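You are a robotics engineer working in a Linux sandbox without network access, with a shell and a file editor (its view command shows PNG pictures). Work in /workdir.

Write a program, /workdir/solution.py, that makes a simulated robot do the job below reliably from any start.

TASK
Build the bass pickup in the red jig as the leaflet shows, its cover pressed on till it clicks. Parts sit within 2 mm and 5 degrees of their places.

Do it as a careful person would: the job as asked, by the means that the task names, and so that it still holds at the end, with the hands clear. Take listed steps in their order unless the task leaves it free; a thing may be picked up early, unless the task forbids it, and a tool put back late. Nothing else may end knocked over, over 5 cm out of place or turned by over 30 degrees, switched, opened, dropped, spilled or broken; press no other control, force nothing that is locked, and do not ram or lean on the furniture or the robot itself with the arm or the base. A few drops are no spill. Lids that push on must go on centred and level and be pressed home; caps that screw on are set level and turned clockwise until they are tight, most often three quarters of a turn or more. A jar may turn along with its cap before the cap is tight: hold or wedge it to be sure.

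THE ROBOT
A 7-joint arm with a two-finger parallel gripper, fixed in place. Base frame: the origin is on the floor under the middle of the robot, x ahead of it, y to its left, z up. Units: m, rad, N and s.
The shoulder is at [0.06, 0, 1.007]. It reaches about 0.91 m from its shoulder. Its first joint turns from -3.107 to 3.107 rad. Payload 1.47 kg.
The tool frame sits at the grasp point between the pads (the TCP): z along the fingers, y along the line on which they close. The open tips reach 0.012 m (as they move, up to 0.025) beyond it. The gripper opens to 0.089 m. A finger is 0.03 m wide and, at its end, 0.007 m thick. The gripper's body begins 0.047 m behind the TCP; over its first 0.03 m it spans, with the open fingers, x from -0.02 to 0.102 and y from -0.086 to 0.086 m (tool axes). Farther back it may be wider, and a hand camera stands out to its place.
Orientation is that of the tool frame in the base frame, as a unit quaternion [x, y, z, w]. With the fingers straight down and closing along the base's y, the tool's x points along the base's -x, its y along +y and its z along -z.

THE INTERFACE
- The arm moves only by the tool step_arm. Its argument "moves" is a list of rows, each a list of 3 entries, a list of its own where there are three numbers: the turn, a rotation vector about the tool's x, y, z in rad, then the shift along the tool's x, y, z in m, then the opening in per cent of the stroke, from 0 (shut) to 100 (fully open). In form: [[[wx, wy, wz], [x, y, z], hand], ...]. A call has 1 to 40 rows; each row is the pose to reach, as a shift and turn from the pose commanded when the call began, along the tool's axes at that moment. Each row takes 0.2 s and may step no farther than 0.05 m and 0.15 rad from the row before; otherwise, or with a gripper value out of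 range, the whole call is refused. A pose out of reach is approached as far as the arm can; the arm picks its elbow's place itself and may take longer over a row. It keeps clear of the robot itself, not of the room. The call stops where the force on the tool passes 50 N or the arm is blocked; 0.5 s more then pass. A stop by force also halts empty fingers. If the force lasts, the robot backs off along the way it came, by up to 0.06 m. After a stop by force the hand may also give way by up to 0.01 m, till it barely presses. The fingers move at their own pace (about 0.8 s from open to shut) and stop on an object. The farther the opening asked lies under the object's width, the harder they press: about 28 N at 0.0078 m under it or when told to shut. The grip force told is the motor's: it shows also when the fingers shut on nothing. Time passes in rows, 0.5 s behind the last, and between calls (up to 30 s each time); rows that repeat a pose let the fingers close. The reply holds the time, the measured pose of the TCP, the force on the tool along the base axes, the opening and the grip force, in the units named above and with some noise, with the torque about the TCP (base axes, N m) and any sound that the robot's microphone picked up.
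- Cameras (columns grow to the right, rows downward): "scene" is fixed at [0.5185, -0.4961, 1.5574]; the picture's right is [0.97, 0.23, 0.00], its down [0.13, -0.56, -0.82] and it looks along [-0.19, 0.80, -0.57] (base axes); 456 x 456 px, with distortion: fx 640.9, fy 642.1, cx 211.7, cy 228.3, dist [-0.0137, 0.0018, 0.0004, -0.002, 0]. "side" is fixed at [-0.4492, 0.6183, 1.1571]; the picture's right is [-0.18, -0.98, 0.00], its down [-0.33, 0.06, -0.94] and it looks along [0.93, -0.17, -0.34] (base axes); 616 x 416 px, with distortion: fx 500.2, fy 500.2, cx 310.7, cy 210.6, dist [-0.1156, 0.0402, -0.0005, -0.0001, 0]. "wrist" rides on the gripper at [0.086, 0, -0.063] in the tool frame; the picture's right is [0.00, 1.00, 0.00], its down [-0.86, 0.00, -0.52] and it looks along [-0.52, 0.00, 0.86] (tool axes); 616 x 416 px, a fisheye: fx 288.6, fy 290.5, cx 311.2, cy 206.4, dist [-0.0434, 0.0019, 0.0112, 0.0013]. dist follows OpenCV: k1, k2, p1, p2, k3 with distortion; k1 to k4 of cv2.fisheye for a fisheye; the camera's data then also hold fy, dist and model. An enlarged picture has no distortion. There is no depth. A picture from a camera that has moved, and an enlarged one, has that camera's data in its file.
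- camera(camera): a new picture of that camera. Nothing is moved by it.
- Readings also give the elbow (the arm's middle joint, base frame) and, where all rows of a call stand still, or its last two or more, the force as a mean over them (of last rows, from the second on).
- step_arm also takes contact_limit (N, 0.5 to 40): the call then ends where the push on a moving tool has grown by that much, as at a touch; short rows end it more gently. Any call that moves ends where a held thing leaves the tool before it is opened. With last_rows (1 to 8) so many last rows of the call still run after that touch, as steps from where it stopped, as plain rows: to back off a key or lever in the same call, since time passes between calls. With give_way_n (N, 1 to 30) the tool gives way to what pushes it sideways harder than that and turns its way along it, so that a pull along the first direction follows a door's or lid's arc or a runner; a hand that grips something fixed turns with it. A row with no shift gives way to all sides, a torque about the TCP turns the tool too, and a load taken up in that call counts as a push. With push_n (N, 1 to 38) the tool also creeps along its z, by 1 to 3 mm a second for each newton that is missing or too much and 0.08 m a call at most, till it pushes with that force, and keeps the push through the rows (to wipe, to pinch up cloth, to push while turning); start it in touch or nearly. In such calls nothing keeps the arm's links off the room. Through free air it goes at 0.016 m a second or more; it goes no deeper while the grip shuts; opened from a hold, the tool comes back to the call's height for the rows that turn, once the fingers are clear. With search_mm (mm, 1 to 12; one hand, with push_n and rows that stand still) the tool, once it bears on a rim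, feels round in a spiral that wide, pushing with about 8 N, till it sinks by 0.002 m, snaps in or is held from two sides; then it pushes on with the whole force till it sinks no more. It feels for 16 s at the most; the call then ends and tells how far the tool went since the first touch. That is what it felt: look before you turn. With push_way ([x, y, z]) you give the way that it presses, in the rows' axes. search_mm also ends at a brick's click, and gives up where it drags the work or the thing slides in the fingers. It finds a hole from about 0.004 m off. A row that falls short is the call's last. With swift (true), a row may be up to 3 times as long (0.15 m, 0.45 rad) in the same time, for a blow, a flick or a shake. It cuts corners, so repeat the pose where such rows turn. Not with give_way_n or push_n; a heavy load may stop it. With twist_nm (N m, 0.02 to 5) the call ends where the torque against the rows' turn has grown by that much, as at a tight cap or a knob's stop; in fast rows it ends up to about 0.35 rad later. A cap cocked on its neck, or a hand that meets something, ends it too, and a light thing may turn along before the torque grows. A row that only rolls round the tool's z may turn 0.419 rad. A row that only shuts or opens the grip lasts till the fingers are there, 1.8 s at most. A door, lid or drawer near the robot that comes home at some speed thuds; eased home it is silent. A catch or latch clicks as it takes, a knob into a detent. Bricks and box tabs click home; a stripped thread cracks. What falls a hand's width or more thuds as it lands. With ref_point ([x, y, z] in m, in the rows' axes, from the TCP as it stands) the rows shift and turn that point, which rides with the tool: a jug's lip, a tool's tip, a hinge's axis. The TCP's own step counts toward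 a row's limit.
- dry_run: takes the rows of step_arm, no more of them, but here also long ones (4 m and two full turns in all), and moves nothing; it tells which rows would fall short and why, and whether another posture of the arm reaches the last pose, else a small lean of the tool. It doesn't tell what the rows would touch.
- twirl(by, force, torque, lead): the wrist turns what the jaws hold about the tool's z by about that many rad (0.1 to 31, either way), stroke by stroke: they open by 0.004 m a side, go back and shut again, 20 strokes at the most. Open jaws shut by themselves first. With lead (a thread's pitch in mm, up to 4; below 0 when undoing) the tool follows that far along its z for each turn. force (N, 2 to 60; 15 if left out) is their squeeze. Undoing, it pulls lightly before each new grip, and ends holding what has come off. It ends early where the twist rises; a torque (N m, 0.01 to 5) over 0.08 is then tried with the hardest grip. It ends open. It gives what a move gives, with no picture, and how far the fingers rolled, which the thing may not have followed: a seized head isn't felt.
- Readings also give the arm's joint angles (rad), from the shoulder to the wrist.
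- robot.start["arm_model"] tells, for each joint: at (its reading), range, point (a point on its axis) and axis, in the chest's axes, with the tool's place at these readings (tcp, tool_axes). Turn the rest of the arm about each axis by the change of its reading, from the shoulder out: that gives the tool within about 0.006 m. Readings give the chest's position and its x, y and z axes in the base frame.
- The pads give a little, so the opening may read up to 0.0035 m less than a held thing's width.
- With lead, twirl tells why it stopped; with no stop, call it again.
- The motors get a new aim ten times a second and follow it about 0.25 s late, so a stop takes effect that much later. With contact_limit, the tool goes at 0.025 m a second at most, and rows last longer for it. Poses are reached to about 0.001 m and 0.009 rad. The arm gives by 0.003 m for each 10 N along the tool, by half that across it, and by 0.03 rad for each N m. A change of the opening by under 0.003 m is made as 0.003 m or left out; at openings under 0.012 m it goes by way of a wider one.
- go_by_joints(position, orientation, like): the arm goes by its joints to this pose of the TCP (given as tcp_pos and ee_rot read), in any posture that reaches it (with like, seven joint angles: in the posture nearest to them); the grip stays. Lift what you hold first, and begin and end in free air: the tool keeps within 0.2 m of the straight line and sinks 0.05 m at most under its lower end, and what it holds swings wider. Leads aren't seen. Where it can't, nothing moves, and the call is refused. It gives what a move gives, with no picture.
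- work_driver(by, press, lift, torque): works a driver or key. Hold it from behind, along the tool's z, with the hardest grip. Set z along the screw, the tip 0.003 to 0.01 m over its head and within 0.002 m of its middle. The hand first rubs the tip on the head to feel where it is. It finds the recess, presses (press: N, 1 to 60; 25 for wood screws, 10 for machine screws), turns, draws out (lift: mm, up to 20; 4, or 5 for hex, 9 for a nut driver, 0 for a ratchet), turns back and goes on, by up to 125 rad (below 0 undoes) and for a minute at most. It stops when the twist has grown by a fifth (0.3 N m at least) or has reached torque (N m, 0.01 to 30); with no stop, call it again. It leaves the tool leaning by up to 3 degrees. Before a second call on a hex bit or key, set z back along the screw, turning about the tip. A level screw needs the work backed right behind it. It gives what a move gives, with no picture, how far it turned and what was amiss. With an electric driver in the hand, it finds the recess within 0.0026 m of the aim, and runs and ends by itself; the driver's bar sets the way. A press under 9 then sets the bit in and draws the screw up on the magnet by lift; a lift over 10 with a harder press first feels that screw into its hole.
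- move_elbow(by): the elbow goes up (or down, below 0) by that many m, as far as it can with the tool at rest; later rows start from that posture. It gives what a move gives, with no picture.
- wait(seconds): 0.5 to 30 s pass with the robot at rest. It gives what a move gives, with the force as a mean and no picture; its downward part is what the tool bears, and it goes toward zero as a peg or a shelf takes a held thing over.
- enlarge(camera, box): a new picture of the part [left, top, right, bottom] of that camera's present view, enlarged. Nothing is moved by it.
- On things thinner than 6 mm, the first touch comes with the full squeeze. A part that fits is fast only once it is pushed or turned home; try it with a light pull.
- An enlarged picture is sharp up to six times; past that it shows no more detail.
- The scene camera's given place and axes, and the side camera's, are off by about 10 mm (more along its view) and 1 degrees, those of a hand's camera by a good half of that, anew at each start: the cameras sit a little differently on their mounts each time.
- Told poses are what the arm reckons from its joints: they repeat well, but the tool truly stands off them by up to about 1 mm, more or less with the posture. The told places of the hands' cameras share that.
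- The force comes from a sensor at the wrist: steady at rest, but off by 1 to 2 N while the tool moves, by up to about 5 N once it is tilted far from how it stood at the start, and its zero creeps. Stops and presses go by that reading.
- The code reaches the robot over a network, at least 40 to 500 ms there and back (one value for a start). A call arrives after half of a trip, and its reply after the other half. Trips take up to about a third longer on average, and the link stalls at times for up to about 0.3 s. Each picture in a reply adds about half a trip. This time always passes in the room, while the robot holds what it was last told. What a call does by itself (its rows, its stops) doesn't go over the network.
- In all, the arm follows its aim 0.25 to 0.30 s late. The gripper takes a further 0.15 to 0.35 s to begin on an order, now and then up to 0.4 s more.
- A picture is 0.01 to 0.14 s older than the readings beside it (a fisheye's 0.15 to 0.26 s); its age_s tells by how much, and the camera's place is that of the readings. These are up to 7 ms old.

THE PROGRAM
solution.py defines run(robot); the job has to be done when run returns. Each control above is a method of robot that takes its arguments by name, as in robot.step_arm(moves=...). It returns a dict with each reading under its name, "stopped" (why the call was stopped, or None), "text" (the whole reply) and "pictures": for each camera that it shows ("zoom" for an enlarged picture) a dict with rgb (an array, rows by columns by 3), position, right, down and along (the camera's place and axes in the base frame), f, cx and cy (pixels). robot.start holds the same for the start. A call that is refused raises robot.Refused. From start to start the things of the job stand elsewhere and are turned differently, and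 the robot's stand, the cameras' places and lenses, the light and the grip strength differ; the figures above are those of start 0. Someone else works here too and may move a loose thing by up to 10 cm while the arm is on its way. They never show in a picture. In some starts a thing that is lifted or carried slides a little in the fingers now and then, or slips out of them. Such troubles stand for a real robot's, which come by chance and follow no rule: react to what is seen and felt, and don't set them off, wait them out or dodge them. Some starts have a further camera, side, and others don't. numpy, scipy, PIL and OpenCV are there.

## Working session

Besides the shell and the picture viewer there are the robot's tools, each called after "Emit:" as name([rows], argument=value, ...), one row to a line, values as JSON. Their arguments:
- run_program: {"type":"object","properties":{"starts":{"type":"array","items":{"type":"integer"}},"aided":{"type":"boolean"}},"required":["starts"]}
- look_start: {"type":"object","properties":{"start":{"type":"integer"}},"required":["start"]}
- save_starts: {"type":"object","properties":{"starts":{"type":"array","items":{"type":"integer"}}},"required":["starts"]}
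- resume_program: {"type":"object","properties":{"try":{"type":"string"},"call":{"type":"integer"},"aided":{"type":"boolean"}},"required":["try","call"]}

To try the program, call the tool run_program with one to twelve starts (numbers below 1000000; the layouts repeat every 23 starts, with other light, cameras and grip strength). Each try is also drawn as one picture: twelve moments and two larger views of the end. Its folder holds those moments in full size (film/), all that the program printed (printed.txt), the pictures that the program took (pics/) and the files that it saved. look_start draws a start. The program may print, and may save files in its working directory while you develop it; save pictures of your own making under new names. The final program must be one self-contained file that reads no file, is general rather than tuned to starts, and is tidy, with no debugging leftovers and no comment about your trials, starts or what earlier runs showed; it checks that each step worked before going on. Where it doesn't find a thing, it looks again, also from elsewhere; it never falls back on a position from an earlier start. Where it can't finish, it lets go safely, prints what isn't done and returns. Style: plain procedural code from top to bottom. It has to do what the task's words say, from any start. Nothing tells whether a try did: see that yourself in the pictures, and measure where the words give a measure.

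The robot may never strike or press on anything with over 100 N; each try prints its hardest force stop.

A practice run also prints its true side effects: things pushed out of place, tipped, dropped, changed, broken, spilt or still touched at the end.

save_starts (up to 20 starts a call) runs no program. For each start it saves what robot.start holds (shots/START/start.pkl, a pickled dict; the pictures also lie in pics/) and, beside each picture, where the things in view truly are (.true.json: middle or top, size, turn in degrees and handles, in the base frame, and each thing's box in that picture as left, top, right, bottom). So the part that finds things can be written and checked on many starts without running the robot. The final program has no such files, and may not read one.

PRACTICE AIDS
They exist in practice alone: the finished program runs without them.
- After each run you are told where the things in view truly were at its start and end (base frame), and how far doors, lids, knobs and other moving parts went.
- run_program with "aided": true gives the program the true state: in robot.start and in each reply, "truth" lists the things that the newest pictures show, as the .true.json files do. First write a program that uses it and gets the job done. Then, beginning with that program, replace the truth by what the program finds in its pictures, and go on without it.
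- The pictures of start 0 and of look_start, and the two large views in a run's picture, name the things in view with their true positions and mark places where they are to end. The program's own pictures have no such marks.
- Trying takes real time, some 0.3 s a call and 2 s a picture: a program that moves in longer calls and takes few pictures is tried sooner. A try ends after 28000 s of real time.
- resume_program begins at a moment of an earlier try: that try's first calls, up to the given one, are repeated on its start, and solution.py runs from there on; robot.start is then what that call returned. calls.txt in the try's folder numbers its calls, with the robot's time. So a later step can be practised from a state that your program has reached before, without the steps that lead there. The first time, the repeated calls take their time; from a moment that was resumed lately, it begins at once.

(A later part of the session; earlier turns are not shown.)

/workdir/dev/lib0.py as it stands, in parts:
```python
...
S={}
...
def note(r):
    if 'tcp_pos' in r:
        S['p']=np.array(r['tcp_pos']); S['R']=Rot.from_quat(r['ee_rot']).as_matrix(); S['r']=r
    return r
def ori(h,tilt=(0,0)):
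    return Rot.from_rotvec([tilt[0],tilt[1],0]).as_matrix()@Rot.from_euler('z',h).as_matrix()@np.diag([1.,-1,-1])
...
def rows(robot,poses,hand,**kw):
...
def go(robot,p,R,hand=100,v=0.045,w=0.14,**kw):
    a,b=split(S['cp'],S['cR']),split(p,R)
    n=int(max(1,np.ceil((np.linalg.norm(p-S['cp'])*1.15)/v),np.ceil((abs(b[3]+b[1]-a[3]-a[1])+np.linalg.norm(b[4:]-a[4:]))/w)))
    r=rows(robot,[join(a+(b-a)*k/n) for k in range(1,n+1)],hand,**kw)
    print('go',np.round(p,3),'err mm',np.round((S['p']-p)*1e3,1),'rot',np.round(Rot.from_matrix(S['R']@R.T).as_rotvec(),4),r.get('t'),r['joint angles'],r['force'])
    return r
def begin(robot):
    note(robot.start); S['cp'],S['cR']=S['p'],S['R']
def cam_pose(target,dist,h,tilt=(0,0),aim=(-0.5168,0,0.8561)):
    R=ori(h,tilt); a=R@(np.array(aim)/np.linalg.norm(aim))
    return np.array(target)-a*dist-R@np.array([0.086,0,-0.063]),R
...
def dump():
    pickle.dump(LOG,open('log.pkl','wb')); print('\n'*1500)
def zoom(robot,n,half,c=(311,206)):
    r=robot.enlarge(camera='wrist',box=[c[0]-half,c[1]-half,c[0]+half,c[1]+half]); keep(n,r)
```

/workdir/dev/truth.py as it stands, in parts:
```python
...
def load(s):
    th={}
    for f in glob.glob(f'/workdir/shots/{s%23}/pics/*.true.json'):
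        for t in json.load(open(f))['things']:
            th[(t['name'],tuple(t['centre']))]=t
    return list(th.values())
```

```bash
cd /workdir; grep -E '^go|STOP' runs/006_start3/printed.txt | cut -c1-170 | head -22; python3 -c "
import cv2,numpy as np,pickle
L=pickle.load(open('runs/006_start3/log.pkl','rb'))
print([(i,l[0],l[1],round(l[2]['f'])) for i,l in enumerate(L)])
g=[l[2]['rgb'][...,::-1] for l in L if l[0]=='plate']
cv2.imwrite('pics/a.png',np.vstack([np.hstack(g[:2]),np.hstack(g[2:])]))
"
```

```text
go [0.503 0.211 0.88 ] err mm [ 0.5 -0.  -0.2] rot [-0.001   0.0018  0.    ] 9.6 [1.447, 0.346, -1.068, 2.077, 0.377, 0.93, 2.323] [0.2, 0.3, -0.1]
go [0.525 0.21  0.88 ] err mm [ 0.5  0.2 -0.7] rot [-0.0017  0.001  -0.    ] 13.2 [1.185, 0.335, -0.82, 2.002, 0.304, 0.93, 1.311] [0.0, 0.1, 0.0]
go [0.537 0.229 0.88 ] err mm [-0.1 -0.  -0.2] rot [-0.006   0.0002 -0.0044] 16.9 [1.03, 0.354, -0.639, 1.925, 0.253, 0.944, 0.33] [0.3, -0.2, 0.2]
go [0.527 0.249 0.88 ] err mm [ 0.6 -0.3  0.1] rot [-0.0018 -0.001   0.0055] 20.5 [0.927, 0.325, -0.476, 1.927, 0.182, 0.932, -0.634] [0.0, -0.3, 0.1]
go [0.505 0.25  0.88 ] err mm [ 0.5 -0.2  0. ] rot [ 0.0017 -0.001  -0.    ] 24.1 [0.803, 0.243, -0.309, 2.014, 0.094, 0.895, -1.595] [0.5, 0.2, 0.2]
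go [0.493 0.231 0.88 ] err mm [-0.2 -0.4 -0.2] rot [ 0.0039 -0.0021 -0.0004] 27.7 [0.67, 0.171, -0.185, 2.1, 0.044, 0.869, -2.628] [0.2, -0.3, 0.3]
go [0.505 0.294 0.863] err mm [ 0.2 -0.1 -0. ] rot [ 0.0013 -0.003  -0.0002] 32.1 [1.002, 0.541, -0.363, 1.648, -0.134, 1.234, -1.312] [0.5, 0.0, -0.4]
go [0.505 0.215 0.881] err mm [-0.3  0.  -0.1] rot [ 0.0018 -0.0042  0.0008] 35.3 [0.651, 0.133, -0.302, 2.19, 0.471, 0.77, -2.018] [-0.8, 0.3, 0.5]
go [0.46  0.25  0.867] err mm [ 0.1 -0.   0.5] rot [-0.0033 -0.002  -0.0025] 38.1 [0.84, 0.003, -0.25, 2.461, -0.595, 0.401, -0.925] [-0.9, 0.0, -0.7]
go [0.525 0.166 0.863] err mm [0.  0.2 0.2] rot [-0.0006  0.0003 -0.0008] 46.2 [0.702, 0.208, -0.51, 2.173, 0.695, 0.829, 0.82] [-1.3, -0.2, 1.1]
go [0.525 0.245 0.881] err mm [ 0.8 -0.9 -0.3] rot [ 0.0015 -0.0022  0.0028] 50.0 [1.056, 0.45, -0.552, 1.773, -0.03, 1.131, 1.649] [0.7, 0.2, -0.6]
go [0.479 0.21  0.875] err mm [-0.1  0.5 -0.3] rot [ 0.0025 -0.0005 -0.0031] 53.6 [1.157, -0.04, -0.674, 2.489, -0.579, 0.38, 2.093] [-0.7, 0.8, -0.3]
go [0.436 0.408 0.84 ] err mm [ 0.9 -0.8  0.3] rot [ 0.0032 -0.0024 -0.0026] 57.6 [1.194, 0.459, -0.414, 1.857, 0.236, 0.869, 1.932] [-0.1, 0.0, 0.1]
go [0.437 0.411 0.84 ] err mm [-0.2 -0.5  0.3] rot [-0.0014 -0.0043  0.0009] 62.8 [0.939, 0.435, -0.122, 1.85, 0.065, 0.859, 0.48] [-0.2, 0.0, 0.0]
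go [0.434 0.412 0.84 ] err mm [ 0.6 -0.4 -0.3] rot [ 0.      0.     -0.0026] 67.2 [0.716, 0.436, 0.129, 1.85, -0.072, 0.86, -0.995] [-0.1, 0.0, 0.1]
go [0.433 0.409 0.84 ] err mm [ 0.9 -0.   0.7] rot [ 0.0006 -0.004   0.0009] 71.6 [0.489, 0.452, 0.382, 1.857, -0.218, 0.869, -2.471] [0.2, 0.3, 0.0]
go [0.602 0.408 0.853] err mm [0.2 0.5 0.2] rot [ 0.      0.     -0.0052] 81.3 [0.923, 0.922, -0.497, 1.084, 0.415, 1.229, 1.911] [-0.5, 0.4, 0.3]
go [0.604 0.409 0.853] err mm [-0.7 -0.4 -0.6] rot [-0.0025 -0.0014  0.0027] 84.7 [0.838, 0.894, -0.337, 1.086, 0.278, 1.204, 1.091] [-0.1, 0.2, 0.1]
go [0.602 0.412 0.853] err mm [-0.1  0.4  0.2] rot [-0.0013 -0.0015 -0.0024] 90.1 [0.623, 0.869, 0.049, 1.086, -0.042, 1.185, -1.023] [-0.1, -0.1, -0.1]
go [0.6   0.41  0.853] err mm [-0.1  0.3  0.4] rot [ 0.0024 -0.0059 -0.0039] 94.7 [0.473, 0.873, 0.302, 1.112, -0.25, 1.185, -2.496] [-0.3, 0.5, 0.0]
go [0.514 0.481 0.837] err mm [0.5 0.3 0.1] rot [ 0.0032 -0.0024 -0.0028] 104.1 [1.114, 0.848, -0.464, 1.253, 0.382, 1.122, 1.902] [0.1, 0.3, 0.6]
go [0.515 0.484 0.837] err mm [0.2 0.3 0.4] rot [ 0.0006 -0.004   0.0013] 108.6 [0.939, 0.815, -0.188, 1.239, 0.15, 1.098, 0.445] [-0.3, 0.0, 0.2]
[(0, 'jig', 'zoom', 546), (1, 'jig', 'zoom', 546), (2, 'jig', 'zoom', 546), (3, 'jig', 'zoom', 546), (4, 'jig', 'zoom', 546), (5, 'jig', 'zoom', 546), (6, 'jig', 'zoom', 546), (7, 'jig', 'zoom', 546), (8, 'jig', 'zoom', 546), (9, 'jig', 'zoom', 546), (10, 'jig', 'zoom', 546), (11, 'jig', 'zoom', 546), (12, 'plate', 'zoom', 717), (13, 'plate', 'zoom', 717), (14, 'plate', 'zoom', 717), (15, 'plate', 'zoom', 717), (16, 'cover', 'zoom', 717), (17, 'cover', 'zoom', 717), (18, 'cover', 'zoom', 717), (19, 'cover', 'zoom', 717), (20, 'magnet', 'zoom', 1045), (21, 'magnet', 'zoom', 1045), (22, 'magnet', 'zoom',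 1045), (23, 'magnet', 'zoom', 1045), (24, 'spacer', 'zoom', 1045), (25, 'spacer', 'zoom', 1045), (26, 'spacer', 'zoom', 1045), (27, 'spacer', 'zoom', 1045), (28, 'coil', 'zoom', 717), (29, 'coil', 'zoom', 717), (30, 'coil', 'zoom', 717), (31, 'coil', 'zoom', 717), (32, 'pole', 'zoom', 1738), (33, 'pole', 'zoom', 1738), (34, 'pole', 'zoom', 1738), (35, 'pole', 'zoom', 1738), (36, 'fing', 'wrist', 289), (37, 'fing', 'zoom', 445), (38, 'fing', 'wrist', 289), (39, 'fing', 'zoom', 445), (40, 'fing', 'wrist', 289), (41, 'fing', 'zoom', 915), (42, 'fing', 'wrist', 289), (43, 'fing', 'zoom', 915), (44, 'fing', 'wrist', 289), (45, 'fing', 'zoom', 915)]
```

View /workdir/pics/a.png

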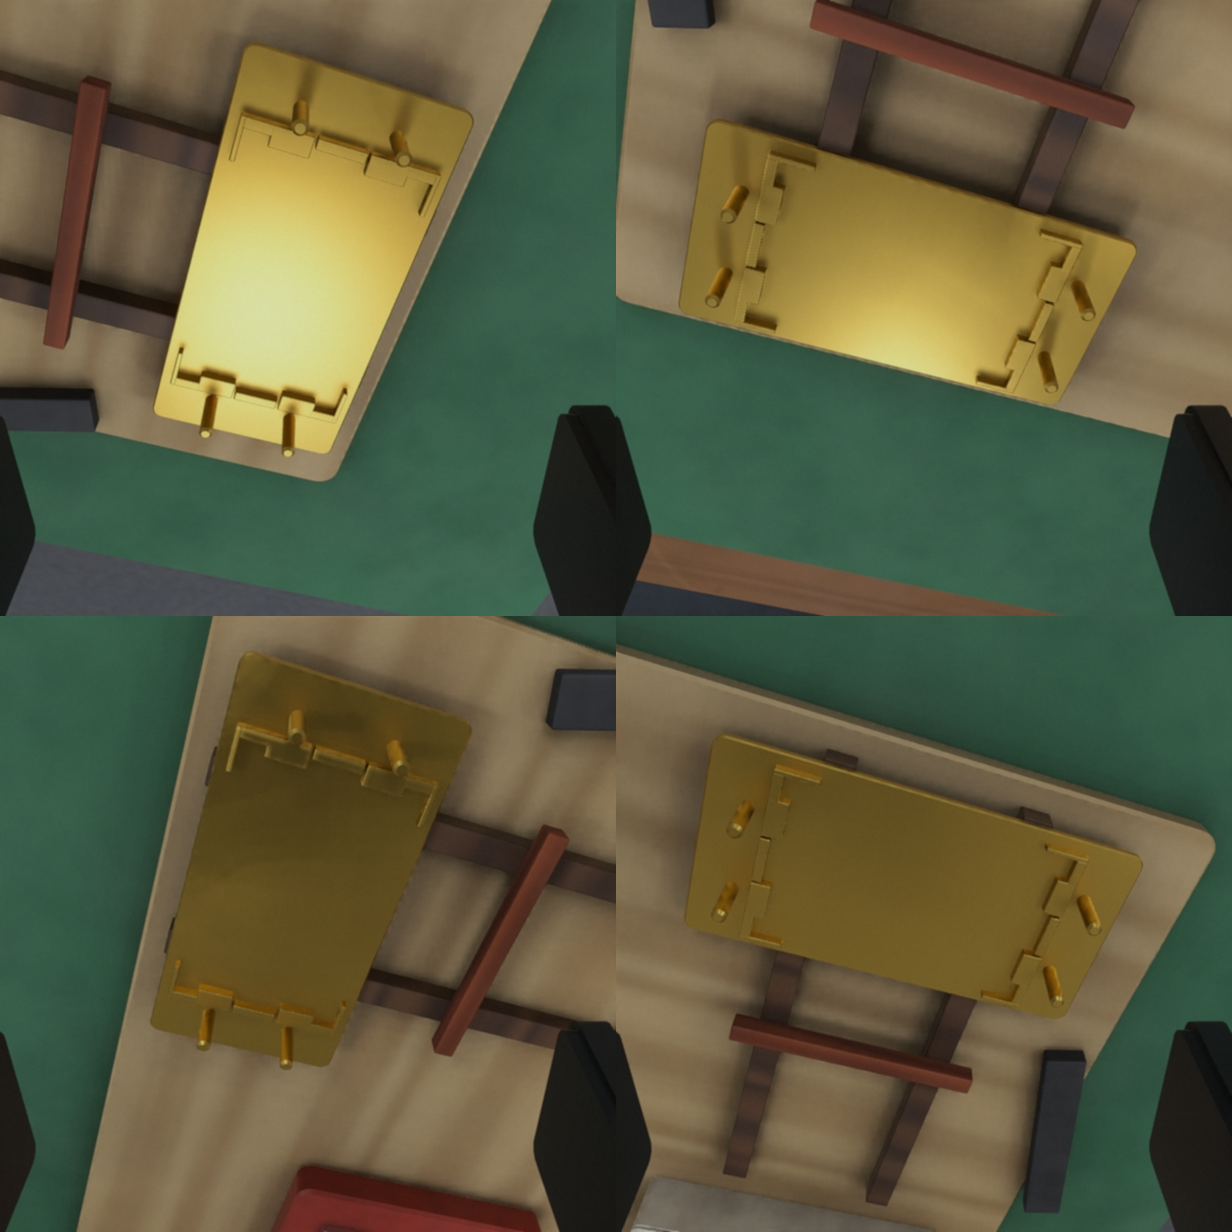

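```bash
cd /workdir; python3 -c "
import cv2,numpy as np,pickle
L=pickle.load(open('runs/006_start3/log.pkl','rb'))
g=[cv2.resize(L[i][2]['rgb'][...,::-1],(460,460),interpolation=cv2.INTER_AREA) for i in (1,17,21,29,30,33,37,41,45)]
cv2.imwrite('pics/a.png',np.vstack([np.hstack(g[i:i+3]) for i in (0,3,6)]))
"
```

```text
(no output)
```

View /workdir/pics/a.png

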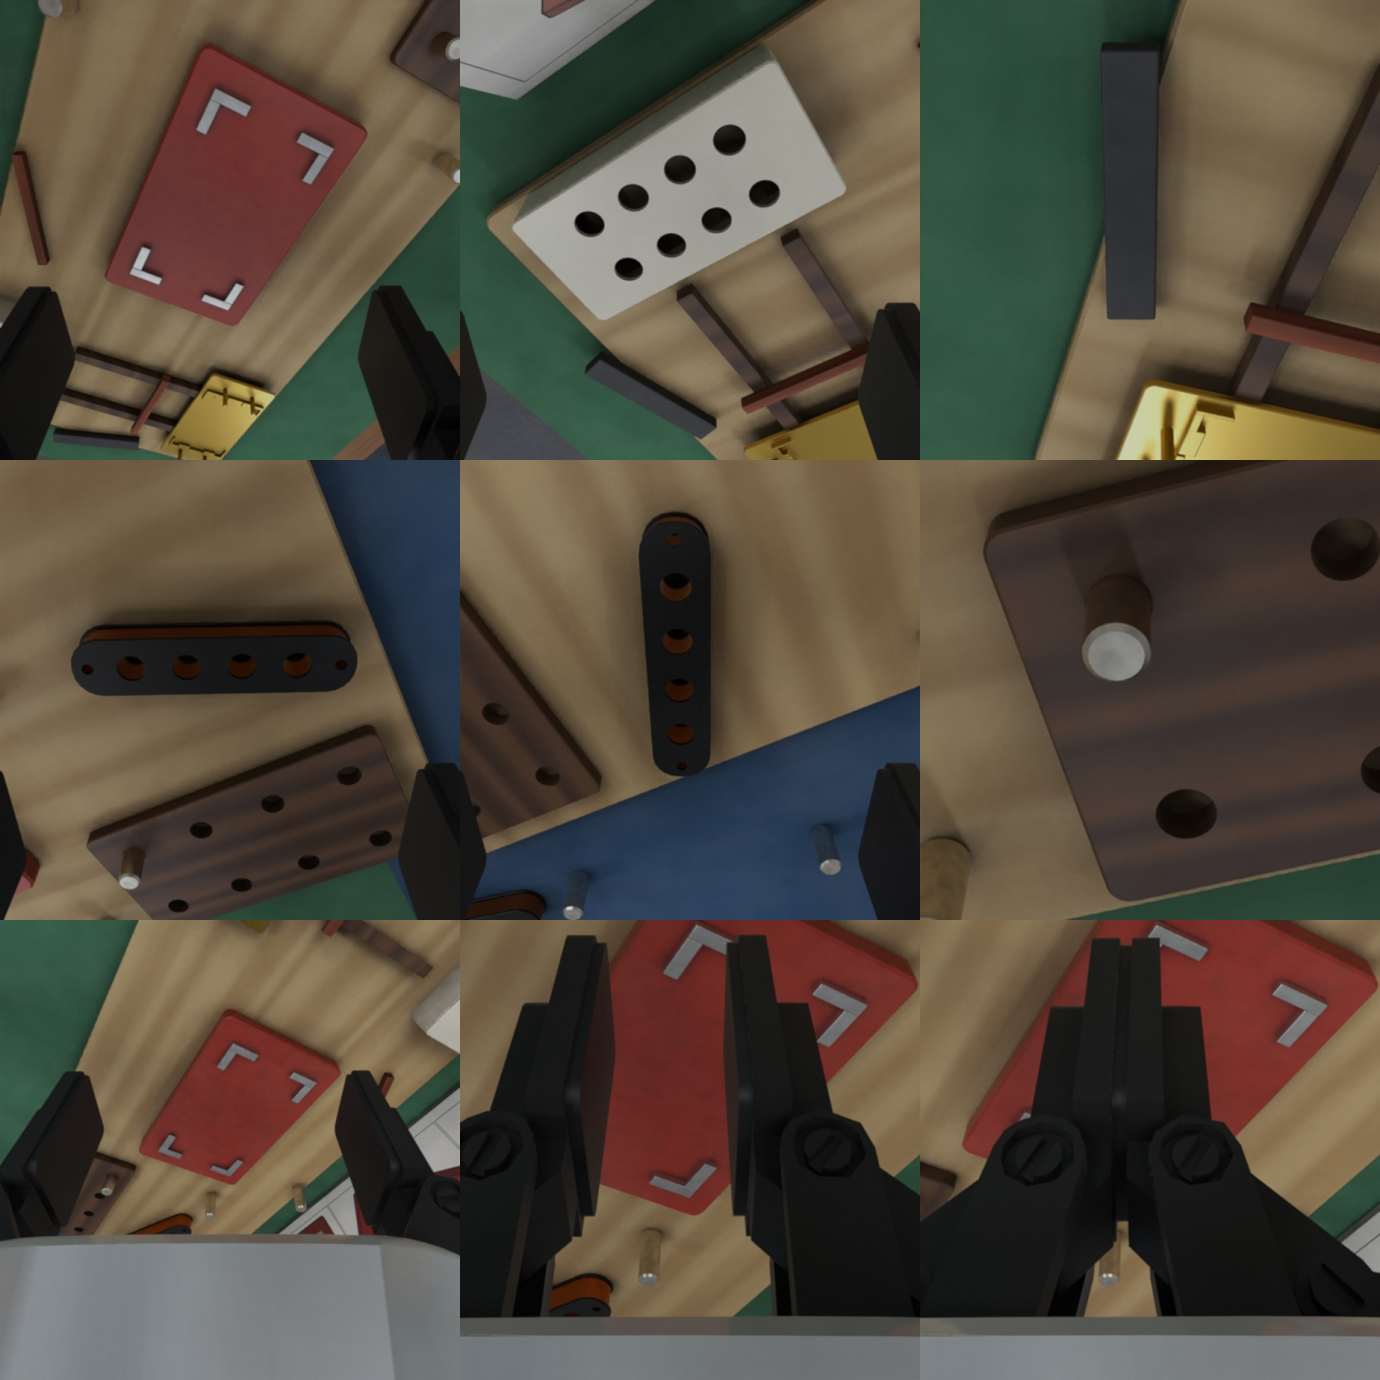

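```bash
cd /workdir; cat > dev/k2.py <<'E'
import pickle,numpy as np,cv2
from scipy.spatial.transform import Rotation as Rot
np.set_printoptions(precision=4,suppress=True,linewidth=150)
for s in range(0,23,2):
    st=pickle.load(open(f'shots/{s}/start.pkl','rb'));p=st['pictures']['wrist']
    R=Rot.from_quat(st['ee_rot']).as_matrix()
    print(s,R.T@(p['position']-st['tcp_pos']),R.T@p['along'],R.T@p['right'],p['f'],p['fy'],p['cx'],p['cy'],p['dist'])
L=pickle.load(open('runs/006_start3/log.pkl','rb'))
for i in (0,3,7,20,36,37,41):
    n,k,p,r,_=L[i];R=Rot.from_quat(r['ee_rot']).as_matrix()
    print(n,k,R.T@(p['position']-r['tcp_pos']),R.T@p['along'],R.T@p['right'],p['f'],p['cx'],p['cy'],p.get('fy'))
def ortho(p,c,yaw,z,w,h,s):
    u,v=np.meshgrid(np.arange(-w,w,s),np.arange(h,-h,-s))
    P=np.stack([c[0]+u*np.cos(yaw)-v*np.sin(yaw),c[1]+u*np.sin(yaw)+v*np.cos(yaw),z+0*u],-1)-p['position']
    d=P@p['along']
    return cv2.remap(p['rgb'],(p['cx']+p['f']*(P@p['right'])/d).astype('f4'),(p['cy']+p['f']*(P@p['down'])/d).astype('f4'),cv2.INTER_CUBIC)
g=[ortho(L[i][2],(.515,.23),-np.pi/2,.763,.085,.06,.00025) for i in (0,1,3,4)]
cv2.imwrite('pics/a.png',np.vstack([np.hstack(g[:2]),np.hstack(g[2:])])[...,::-1])
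E
python3 dev/k2.py
```

```text
0 [ 0.0877 -0.0007 -0.064 ] [-0.5168 -0.0007  0.8561] [0.0001 1.     0.0009] 288.6 290.5 311.2 206.4 [-0.0434  0.0019  0.0112  0.0013]
2 [ 0.086  -0.0009 -0.0637] [-0.5172 -0.0008  0.8559] [-0.0004  1.      0.0007] 288.6 290.5 311.2 206.4 [-0.0434  0.0019  0.0112  0.0013]
4 [ 0.085  -0.0007 -0.0636] [-0.517  -0.0009  0.856 ] [-0.0003  1.      0.0009] 288.6 290.5 311.2 206.4 [-0.0434  0.0019  0.0112  0.0013]
6 [ 0.0859 -0.0015 -0.0636] [-0.5173  0.0021  0.8559] [ 0.0022  1.     -0.0011] 288.6 290.5 311.2 206.4 [-0.0434  0.0019  0.0112  0.0013]
8 [ 0.0843  0.0005 -0.0639] [-0.5168 -0.0015  0.8561] [-0.0016  1.      0.0007] 288.6 290.5 311.2 206.4 [-0.0434  0.0019  0.0112  0.0013]
10 [ 0.0848 -0.0009 -0.0644] [-0.5171  0.0007  0.8559] [ 0.0007  1.     -0.0005] 288.6 290.5 311.2 206.4 [-0.0434  0.0019  0.0112  0.0013]
12 [ 0.086  -0.0013 -0.064 ] [-0.5161  0.0003  0.8566] [ 0.      1.     -0.0003] 288.6 290.5 311.2 206.4 [-0.0434  0.0019  0.0112  0.0013]
14 [ 0.086  -0.0012 -0.0636] [-0.5166  0.0013  0.8563] [ 0.0001  1.     -0.0015] 288.6 290.5 311.2 206.4 [-0.0434  0.0019  0.0112  0.0013]
16 [ 0.0855  0.0013 -0.0639] [-0.5156 -0.0012  0.8568] [-0.0012  1.      0.0006] 288.6 290.5 311.2 206.4 [-0.0434  0.0019  0.0112  0.0013]
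18 [ 0.085   0.0007 -0.0637] [-0.5168  0.002   0.8561] [ 0.0015  1.     -0.0014] 288.6 290.5 311.2 206.4 [-0.0434  0.0019  0.0112  0.0013]
20 [ 0.085  -0.001  -0.0639] [-0.5188 -0.0014  0.8548] [0.     1.     0.0016] 288.6 290.5 311.2 206.4 [-0.0434  0.0019  0.0112  0.0013]
22 [ 0.0875 -0.0001 -0.0637] [-0.5157  0.0005  0.8568] [0.0013 1.     0.0001] 288.6 290.5 311.2 206.4 [-0.0434  0.0019  0.0112  0.0013]
jig zoom [ 0.0868 -0.0019 -0.0638] [-0.5153 -0.0006  0.857 ] [0.0005 1.     0.0009] 545.8 308.4 309.0 None
jig zoom [ 0.086   0.002  -0.0636] [-0.5193 -0.0032  0.8546] [-0.0052  1.      0.0006] 545.8 308.4 309.0 None
jig zoom [ 0.0841  0.0017 -0.0651] [-0.5168 -0.0016  0.856 ] [-0.0046  1.     -0.0008] 545.8 308.4 309.0 None
magnet zoom [ 0.0878 -0.0009 -0.0639] [-0.515   0.0008  0.8571] [ 0.0004  1.     -0.0007] 1045.3 308.6 309.3 None
fing wrist [ 0.0844  0.0005 -0.0639] [-0.519  -0.0005  0.8548] [-0.0004  1.      0.0004] 288.6 311.2 206.4 290.5
fing zoom [ 0.0843  0.0004 -0.0638] [-0.519  -0.0005  0.8547] [-0.0004  1.      0.0004] 444.9 308.4 141.6 None
fing zoom [ 0.0843  0.0004 -0.0638] [-0.519  -0.0006  0.8548] [-0.0004  1.      0.0004] 914.8 308.7 -42.9 None
```

View /workdir/pics/a.png

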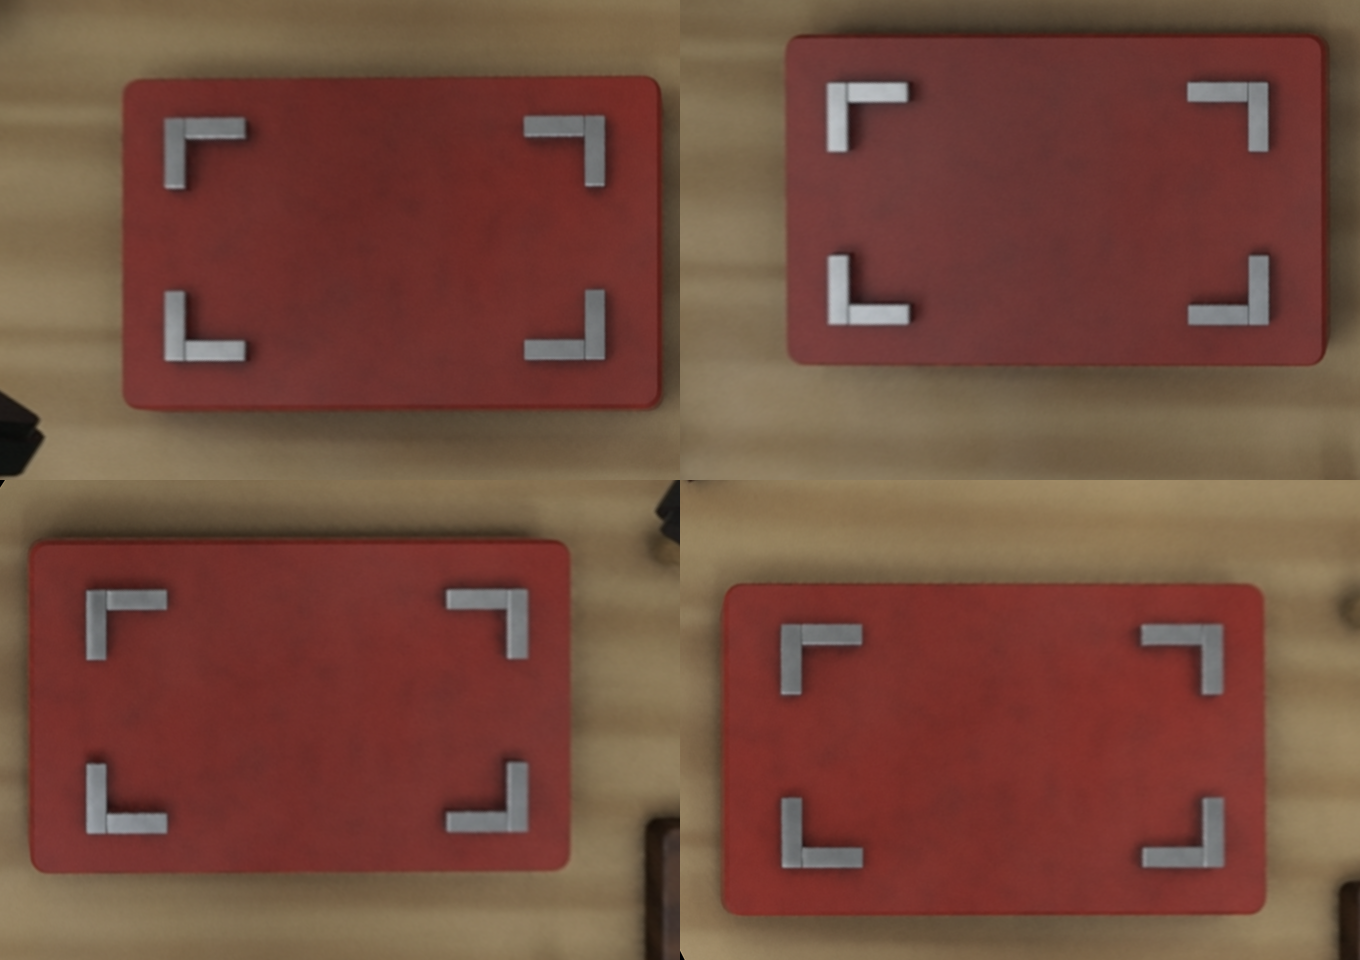

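```bash
cd /workdir; cat > dev/k3.py <<'E'
import pickle,numpy as np,cv2
from scipy.spatial.transform import Rotation as Rot
from scipy.optimize import least_squares
np.set_printoptions(precision=4,suppress=True,linewidth=150)
L=pickle.load(open('runs/006_start3/log.pkl','rb'))
A=[];B=[]
for n,k,p,r,_ in L[:36]:
    R=Rot.from_quat(r['ee_rot']).as_matrix()
    A.append(np.hstack([R,np.eye(3)]));B.append(p['position']-r['tcp_pos'])
x=np.linalg.lstsq(np.vstack(A),np.hstack(B),rcond=None)[0];print(x)
print(((np.hstack(B)-np.vstack(A)@x).reshape(-1,3)*1e3).round(1)[:20].T)
# bracket centroids
obs=[]
for n,k,p,r,_ in L[:12]:
    im=p['rgb'].astype('f4'); red=(im[...,0]>1.7*im[...,1]).astype('u1')
    red=cv2.morphologyEx(red,cv2.MORPH_OPEN,np.ones((3,3)))
    nn,lab,st,ce=cv2.connectedComponentsWithStats(red);m=(lab==lab[308,308]).astype('u1')
    cs,_=cv2.findContours(m,cv2.RETR_EXTERNAL,cv2.CHAIN_APPROX_NONE);f=np.zeros_like(m);cv2.fillConvexPoly(f,cv2.convexHull(max(cs,key=len)),1)
    g=(cv2.erode(f,np.ones((9,9)))>0)&(im[...,0]<1.35*im[...,1])
    nn,lab,st,ce=cv2.connectedComponentsWithStats(g.astype('u1'));o=np.argsort(-st[1:,4])[:4]+1
    C=np.stack([p['right'],p['down'],p['along']],1)
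    d=np.c_[(ce[o]-[p['cx'],p['cy']])/p['f'],np.ones(4)]@C.T
    W=p['position']+d*((0.763-p['position'][2])/d[:,2])[:,None]
    c=W-W.mean(0);o=o[np.argsort((c[:,0]>0)*2+(c[:,1]>0))]
    obs.append((p,Rot.from_quat(r['ee_rot']).as_matrix(),ce[o]))
def res(x):
    out=[]
    for p,R,uv in obs:
        C=R@Rot.from_rotvec(x[3:6]).as_matrix()@R.T@np.stack([p['right'],p['down'],p['along']],1)
        q=(x[6:].reshape(4,3)-p['position']-R@x[:3])@C
        out.append(q[:,:2]/q[:,2:]*p['f']+[p['cx'],p['cy']]-uv)
    return np.ravel(out)
x0=np.r_[np.zeros(6),np.ravel([[.515+a*.025,.23+b*.052,.763] for a in(-1,1) for b in(-1,1)])]
s=least_squares(res,x0);print(s.x[:6],s.x[6:].reshape(4,3),s.fun.std());print(s.fun.reshape(12,8).round(1))
E
python3 dev/k3.py
```

```text
[ 0.0862  0.0001 -0.0631  0.0015 -0.0012  0.0008]
[[-0.1 -0.3 -0.3  0.  -0.1  0.1 -0.4  0.9 -0.1 -0.1 -0.2 -0.   0.2  0.2 -0.8 -0.6  0.5  0.2 -0.2  0.2]
 [-0.3 -0.3 -0.7  0.1  0.6  0.3 -0.2 -0.5  0.2 -0.1 -0.1 -0.3  0.4 -0.1  0.2  0.5 -0.4  0.2 -0.4 -0.1]
 [-0.1  0.3  0.3 -0.3 -0.5 -0.2  0.3  0.7 -0.3 -0.4 -0.1  0.9 -0.   0.2  0.2 -0.1 -0.6  0.5 -0.1 -0.3]]
[ 0.0184  0.0045 -0.0471 -0.005  -0.0041  0.0001] [[0.4855 0.1681 0.763 ]
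 [0.4853 0.2894 0.7629]
 [0.5473 0.1682 0.7631]
 [0.5472 0.2895 0.7627]] 0.3127220521004497
[[ 0.2 -0.2 -0.1  0.5  0.2  0.5  0.5  0.2]
 [ 0.   0.2 -0.2 -0.2 -0.1 -0.3  0.   0.1]
 [-0.7 -0.4  0.1 -0.2 -0.  -0.1 -0.6 -0.2]
 [ 0.4 -0.2  0.6  0.3  0.   0.1  0.7 -0.5]
 [ 0.3  0.2 -0.1 -0.1 -0.2 -0.1  0.   0. ]
 [-0.4  0.   0.6  0.2 -0.   0.2 -0.3 -0.3]
 [-0.  -0.2 -0.9 -0.4 -0.3 -0.2  0.   0.1]
 [ 0.   0.4  0.1 -0.  -0.3  0.1 -0.1 -0. ]
 [ 0.2  0.1  0.2 -0.2 -0.3  0.1 -0.3  0.5]
 [ 0.8  0.3  0.4  0.4 -0.2 -0.1  0.2  0.4]
 [-0.3  0.  -0.  -0.3 -0.1 -0.4 -0.1  0. ]
 [-0.2  0.  -0.2 -0.5 -0.1  0.4  0.6  0.1]]
```

```bash
cd /workdir; cat dev/lib0.py > solution.py; cat >> solution.py <<'E'
def run(robot):
    begin(robot)
    c=np.array([0.515,0.23,0.763])
    az=np.arctan2(c[1],c[0]-.06)
    d=np.radians
    def rest(tag=''):
        r=note(robot.wait(seconds=0.5))
        print('  rest',tag,np.round((S['p']-S['cp'])*1e3,1),np.round(Rot.from_matrix(S['R']@S['cR'].T).as_rotvec(),4),r['force'])
    for h,t,dist,off,half in [(-90,(0,0),.16,(0,0),135),(-90,(0,0),.32,(0,0),80),(-90,(0,0),.25,(.06,.06),135),(90,(0,0),.25,(-.06,.06),135),(90,(0,0),.16,(0,0),135),(90,(0,0),.32,(0,0),80),(0,(0,0),.16,(0,0),135),(160,(0,0),.16,(0,0),135)]:
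        go(robot,*cam_pose(c+[*off,0],dist,az+d(h),t))
        rest()
        zoom(robot,'jig',half)
    p,R=np.array([.515,.23,.81]),ori(d(90))
    go(robot,p,R,hand=10); rest(); rest()
    for k in range(4):
        p=p+[.0003,0,0]; go(robot,p,R,hand=10); rest('x')
    for k in range(4):
        p=p+[0,-.0003,0]; go(robot,p,R,hand=10); rest('y')
    for k in range(3):
        R=Rot.from_rotvec([0,0,.003]).as_matrix()@R; go(robot,p,R,hand=10); rest('rz')
    for k in range(3):
        R=Rot.from_rotvec([0.003,0,0]).as_matrix()@R; go(robot,p,R,hand=10); rest('rx')
    R=ori(d(90))
    for xy in ([.515,.23],[.47,.33],[.35,.25]):
        go(robot,np.array([*xy,.80]),R,hand=10); rest()
        r=rows(robot,[(np.array([*xy,.80-k*.002]),R) for k in range(1,19)]+[(np.array([*xy,.763]),R)],10,contact_limit=2)
        rest('touch'); print('TOUCH',S['p'],S['r']['finger_gap'])
        go(robot,np.array([*xy,.81]),R,hand=10); rest()
    for xy in ([.3,-.05],[.6,-.1],[.6,.4],[.3,.5]):
        go(robot,np.array([*xy,.88]),R,hand=100); rest(); zoom(robot,'far',150,(311,170))
    dump()
E
```

```text
(no output)
```

Emit:
run_program(starts=[3])

```text
start 3: the program ran to its end; ended at 119 s after 88 calls; force stops 0; side effects: none; picture: runs/007_start3/film.png
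truly, at the start (base frame, m): brass baseplate middle [0.435, 0.41, 0.763], turned -90.0 degrees; bar magnet middle [0.513, 0.483, 0.751], turned 16.0 degrees; wooden spacer middle [0.491, 0.41, 0.758], turned -90.0 degrees; wound coil middle [0.535, 0.03, 0.754], turned -115.0 degrees; wooden spacer middle [0.612, 0.282, 0.751], turned 114.0 degrees; wound coil middle [0.356, -0.063, 0.746], turned -10.0 degrees; steel pole piece middle [0.622, 0.169, 0.759], turned -153.0 degrees; steel pole piece middle [0.463, 0.108, 0.759], turned 75.0 degrees; steel pole piece middle [0.549, -0.089, 0.751], turned 177.0 degrees; steel pole piece middle [0.618, -0.005, 0.759], turned 42.0 degrees; steel pole piece middle [0.42, 0.152, 0.759], turned -159.0 degrees; steel pole piece middle [0.557, 0.118, 0.759], turned -70.0 degrees; steel pole piece middle [0.43, -0.065, 0.751], turned -155.0 degrees; steel pole piece middle [0.316, 0.028, 0.751], turned -176.0 degrees; white pickup cover middle [0.602, 0.41, 0.759], turned -90.0 degrees; red pickup jig middle [0.515, 0.23, 0.755], turned -90.0 degrees
truly, at the end (base frame, m): brass baseplate middle [0.435, 0.41, 0.763], turned -90.0 degrees; bar magnet middle [0.513, 0.483, 0.751], turned 16.0 degrees; wooden spacer middle [0.491, 0.41, 0.758], turned -90.0 degrees; wound coil middle [0.535, 0.03, 0.754], turned -115.0 degrees; wooden spacer middle [0.612, 0.282, 0.751], turned 114.0 degrees; wound coil middle [0.356, -0.063, 0.746], turned -10.0 degrees; steel pole piece middle [0.622, 0.169, 0.759], turned -153.0 degrees; steel pole piece middle [0.463, 0.108, 0.759], turned 75.0 degrees; steel pole piece middle [0.549, -0.089, 0.751], turned 177.0 degrees; steel pole piece middle [0.618, -0.005, 0.759], turned 42.0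 degrees; steel pole piece middle [0.42, 0.152, 0.759], turned -159.0 degrees; steel pole piece middle [0.557, 0.118, 0.759], turned -70.0 degrees; steel pole piece middle [0.43, -0.065, 0.751], turned -155.0 degrees; steel pole piece middle [0.316, 0.028, 0.751], turned -176.0 degrees; white pickup cover middle [0.602, 0.41, 0.759], turned -90.0 degrees; red pickup jig middle [0.515, 0.23, 0.755], turned -90.0 degrees
1.0]]
go [0.6  0.4  0.88] err mm [ 17.4 -46.2  -0.7] rot [ 0.0042  0.0014 -0.0028] 115.0 [3.058, -1.323, -1.588, 1.133, -1.335, 1.658, -0.511] [-0.2, -0.1, 0.0]
  rest  [-0.1  0.   0. ] [0. 0. 0.] [0.0, 0.1, -0.1]
STOP None t: 117.9
tcp_pos: [0.5894, 0.3757, 0.8797]
ee_rot: [0.708, 0.706, 0.001, -0.002]
force: [-0.1, 0.1, -0.2]
moment: [-0.01, -0.02, 0.01]
finger_gap: 0.0884
finger_force: 0.1
joint angles: [3.06, -1.335, -1.553, 1.21, -1.353, 1.667, -0.426]
elbow: [0.3481, 0.029, 1.0759]
out of reach, approached as far as the arm can: row 1 (row 1: joint 1 at its end (1 is at the shoulder); short by 0.005 m and 0.0 rad)
joints allow a turn about the tool's z of: [3.491, -2.618]
chest position: [0.0, -0.0001, 1.007]
chest axes: [[1.0, 0.0, 0.0], [0.0, 1.0, 0.0], [0.0, 0.0, 1.0]]
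go [0.3  0.5  0.88] err mm [ 289.4 -124.3   -0.3] rot [ 0.0042  0.0014 -0.0028] 117.9 [3.06, -1.335, -1.553, 1.21, -1.353, 1.667, -0.426] [-0.1, 0.1, -0.2]
  rest  [-0.1  0.1  0. ] [0. 0. 0.] [-0.2, 0.0, -0.1]
```

```bash
cd /workdir; grep -E '^go|STOP|rest|TOUCH|stopp' runs/007_start3/printed.txt | cut -c1-175 | sed 's/  */ /g' | awk 'NR<=8 || (NR>16 && !/^go/) || NR>46'
```

```text
go [0.514 0.233 0.837] err mm [-0. 0.4 0.2] rot [-0.001 -0.0017 -0. ] 7.8 [1.527, 0.681, -1.187, 2.005, 0.764, 0.997, 1.061] [0.0, 0.0, -0.1]
 rest [0.1 0.3 0.2] [-0.001 -0.0017 -0. ] [0.1, 0.3, 0.0]
go [0.551 0.159 0.974] err mm [-0.8 0.2 0.1] rot [-0.001 -0.0017 0.0017] 10.8 [1.484, 0.522, -1.403, 1.815, 0.538, 1.274, 1.035] [-0.1, 0.1, 0.0]
 rest [ 0.1 -0.3 0. ] [-0.001 -0.0017 -0. ] [-0.1, 0.0, 0.2]
go [0.594 0.251 0.914] err mm [ 0.1 -0.2 0.8] rot [-0.001 -0.0017 -0. ] 14.4 [1.251, 0.768, -1.131, 1.555, 0.712, 1.281, 1.121] [0.0, 0.3, -0.2]
 rest [ 0. -0.1 0.7] [-0.001 -0.0017 -0. ] [0.1, 0.4, -0.4]
go [0.436 0.329 0.914] err mm [ 0.2 -0.4 1.1] rot [-0.0017 0.001 -0. ] 21.7 [1.363, 0.19, -0.679, 2.011, 0.143, 0.988, -1.426] [0.5, 0.5, 0.5]
 rest [ 0.2 -0.4 1. ] [-0.0017 0.001 -0. ] [-0.1, 0.4, 0.5]
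 rest [-0.2 0.8 0.7] [0.0014 0.0014 0. ] [-0.1, 0.2, 0.3]
 rest [-0.2 0.8 0.6] [0.0014 0.0014 0. ] [-0.1, 0.0, 0.3]
 rest x [-0. 0.1 0.6] [ 0.0014 0.0014 -0. ] [-0.2, 0.1, 0.4]
 rest x [-0.3 0.1 0.6] [0.0014 0.0014 0. ] [-0.3, -0.2, 0.3]
 rest x [-0.6 0.1 0.7] [0.0014 0.0014 0. ] [-0.2, 0.0, 0.3]
 rest x [0.1 0.9 0.6] [0.0014 0.0014 0. ] [-0.3, -0.1, 0.1]
 rest y [0.1 1.2 0.6] [0.0014 0.0014 0. ] [-0.5, 0.0, 0.1]
 rest y [0.1 0.1 0.3] [0.0014 0.0014 0. ] [-0.2, 0.0, -0.1]
 rest y [0.1 0.4 0.3] [0.0014 0.0014 0. ] [-0.1, 0.1, 0.0]
 rest y [0.1 0.7 0.3] [0.0014 0.0014 0. ] [-0.2, 0.0, -0.1]
 rest rz [0.1 0.7 0.3] [ 0.0014 0.0014 -0.003 ] [-0.2, 0.1, -0.1]
 rest rz [0.1 0.7 0.3] [ 0.0014 0.0014 -0.006 ] [-0.2, 0.1, -0.1]
 rest rz [0.1 0.7 0.3] [ 0.0014 0.0014 -0.0005] [0.0, 0.3, 0.3]
 rest rx [0.1 0.7 0.3] [-0.0016 0.0014 -0.0005] [0.0, 0.3, 0.3]
 rest rx [0.1 0.7 0.3] [-0.0046 0.0014 -0.0005] [0.0, 0.3, 0.2]
 rest rx [0. 0.6 0.3] [-0.0005 -0.0028 -0.0005] [-0.2, 0.2, 0.2]
go [0.515 0.23 0.8 ] err mm [0.6 0. 0.1] rot [0.0014 0.0014 0. ] 75.9 [1.112, 0.473, -0.677, 2.058, 0.435, 0.754, -1.407] [0.1, 0.1, 0.1]
 rest [ 0.2 -0.1 0.1] [0.0014 0.0014 0. ] [-0.2, 0.2, 0.1]
STOP stopped in row 10: the force on the tool changed by as much as was asked; the commanded pose now lies on the row's line, as far along as the tool got t: 79.6
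stopped in row 10: the force on the tool changed by as much as was asked; the commanded pose now lies on the row's line, as far along as the tool got
 rest touch [0. 0. 0.1] [0. 0. 0.] [-0.3, 0.2, 0.6]
TOUCH [0.515 0.2302 0.7851] 0.0085
go [0.515 0.23 0.81 ] err mm [ 0.3 0.6 -0.2] rot [0.0028 0.0028 0. ] 81.8 [1.112, 0.449, -0.679, 2.056, 0.407, 0.77, -1.388] [0.2, -0.3, 0.4]
 rest [ 0.4 0.3 -0.2] [-0.0028 -0.0057 0. ] [0.0, 0.3, -0.1]
go [0.47 0.33 0.8 ] err mm [ 0.4 0.4 -0.5] rot [-0.0057 -0.0057 -0.0028] 84.2 [1.269, 0.51, -0.63, 1.991, 0.414, 0.77, -1.173] [-0.4, -0.1, 0.3]
 rest [ 0. 0.5 -0.6] [-0.0042 -0.0042 0. ] [-0.3, -0.4, 0.0]
STOP stopped in row 16: the force on the tool changed by as much as was asked; the commanded pose now lies on the row's line, as far along as the tool got t: 89.1
stopped in row 16: the force on the tool changed by as much as was asked; the commanded pose now lies on the row's line, as far along as the tool got
 rest touch [ 0.2 -0.1 0. ] [0. 0. 0.] [-0.4, 0.2, 0.2]
TOUCH [0.4705 0.3303 0.773 ] 0.0085
go [0.47 0.33 0.81] err mm [ 0. -0.6 0.1] rot [0.0028 0.0028 0. ] 91.2 [1.253, 0.478, -0.618, 1.991, 0.391, 0.787, -1.164] [-0.1, -0.1, 0.3]
 rest [-0.2 -0.4 -0.5] [0.0014 0.0014 0. ] [-0.1, -0.4, 0.2]
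go [0.35 0.25 0.8 ] err mm [ 1.4 -0.4 0. ] rot [0.0028 0.0028 0. ] 94.5 [1.438, 0.045, -0.724, 2.557, 0.063, 0.552, -0.909] [0.0, 0.0, 0.0]
 rest [ 0.4 -0.4 0. ] [0.0028 0.0028 0. ] [-0.3, -0.1, -0.1]
STOP stopped in row 18: the force on the tool changed by as much as was asked; the commanded pose now lies on the row's line, as far along as the tool got t: 100.2
stopped in row 18: the force on the tool changed by as much as was asked; the commanded pose now lies on the row's line, as far along as the tool got
 rest touch [0. 0. 0.] [0. 0. 0.] [-0.2, -0.2, 0.7]
TOUCH [0.3506 0.2494 0.7652] 0.0085
go [0.35 0.25 0.81] err mm [ 0.1 0.5 -0.3] rot [ 0.0028 -0. 0. ] 102.3 [1.51, 0.007, -0.798, 2.555, 0.014, 0.581, -0.869] [0.0, -0.4, 0.2]
 rest [ 0. 0.4 -0.4] [0.0014 0.0014 0. ] [-0.2, -0.4, 0.1]
go [ 0.3 -0.05 0.88] err mm [-0.4 0.2 -0.5] rot [ 0.0014 -0.0014 0. ] 105.8 [0.595, -0.997, -0.81, 2.866, -0.71, 1.194, -1.19] [0.0, -0.1, -0.1]
 rest [-0.6 0.4 -0.6] [0. 0. 0.0028] [0.1, 0.1, 0.2]
go [ 0.6 -0.1 0.88] err mm [-0.8 0.6 -0.9] rot [0. 0.0028 0.0028] 109.6 [2.04, -0.653, -2.032, 1.812, -0.654, 1.103, -1.326] [0.2, 0.2, 0.0]
 rest [-0.9 0.6 -0.9] [0. 0. 0.0028] [0.1, 0.0, 0.1]
STOP None t: 115.0
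go [0.6 0.4 0.88] err mm [ 17.4 -46.2 -0.7] rot [ 0.0042 0.0014 -0.0028] 115.0 [3.058, -1.323, -1.588, 1.133, -1.335, 1.658, -0.511] [-0.2, -0.1, 0.0]
 rest [-0.1 0. 0. ] [0. 0. 0.] [0.0, 0.1, -0.1]
STOP None t: 117.9
go [0.3 0.5 0.88] err mm [ 289.4 -124.3 -0.3] rot [ 0.0042 0.0014 -0.0028] 117.9 [3.06, -1.335, -1.553, 1.21, -1.353, 1.667, -0.426] [-0.1, 0.1, -0.2]
 rest [-0.1 0.1 0. ] [0. 0. 0.] [-0.2, 0.0, -0.1]
```

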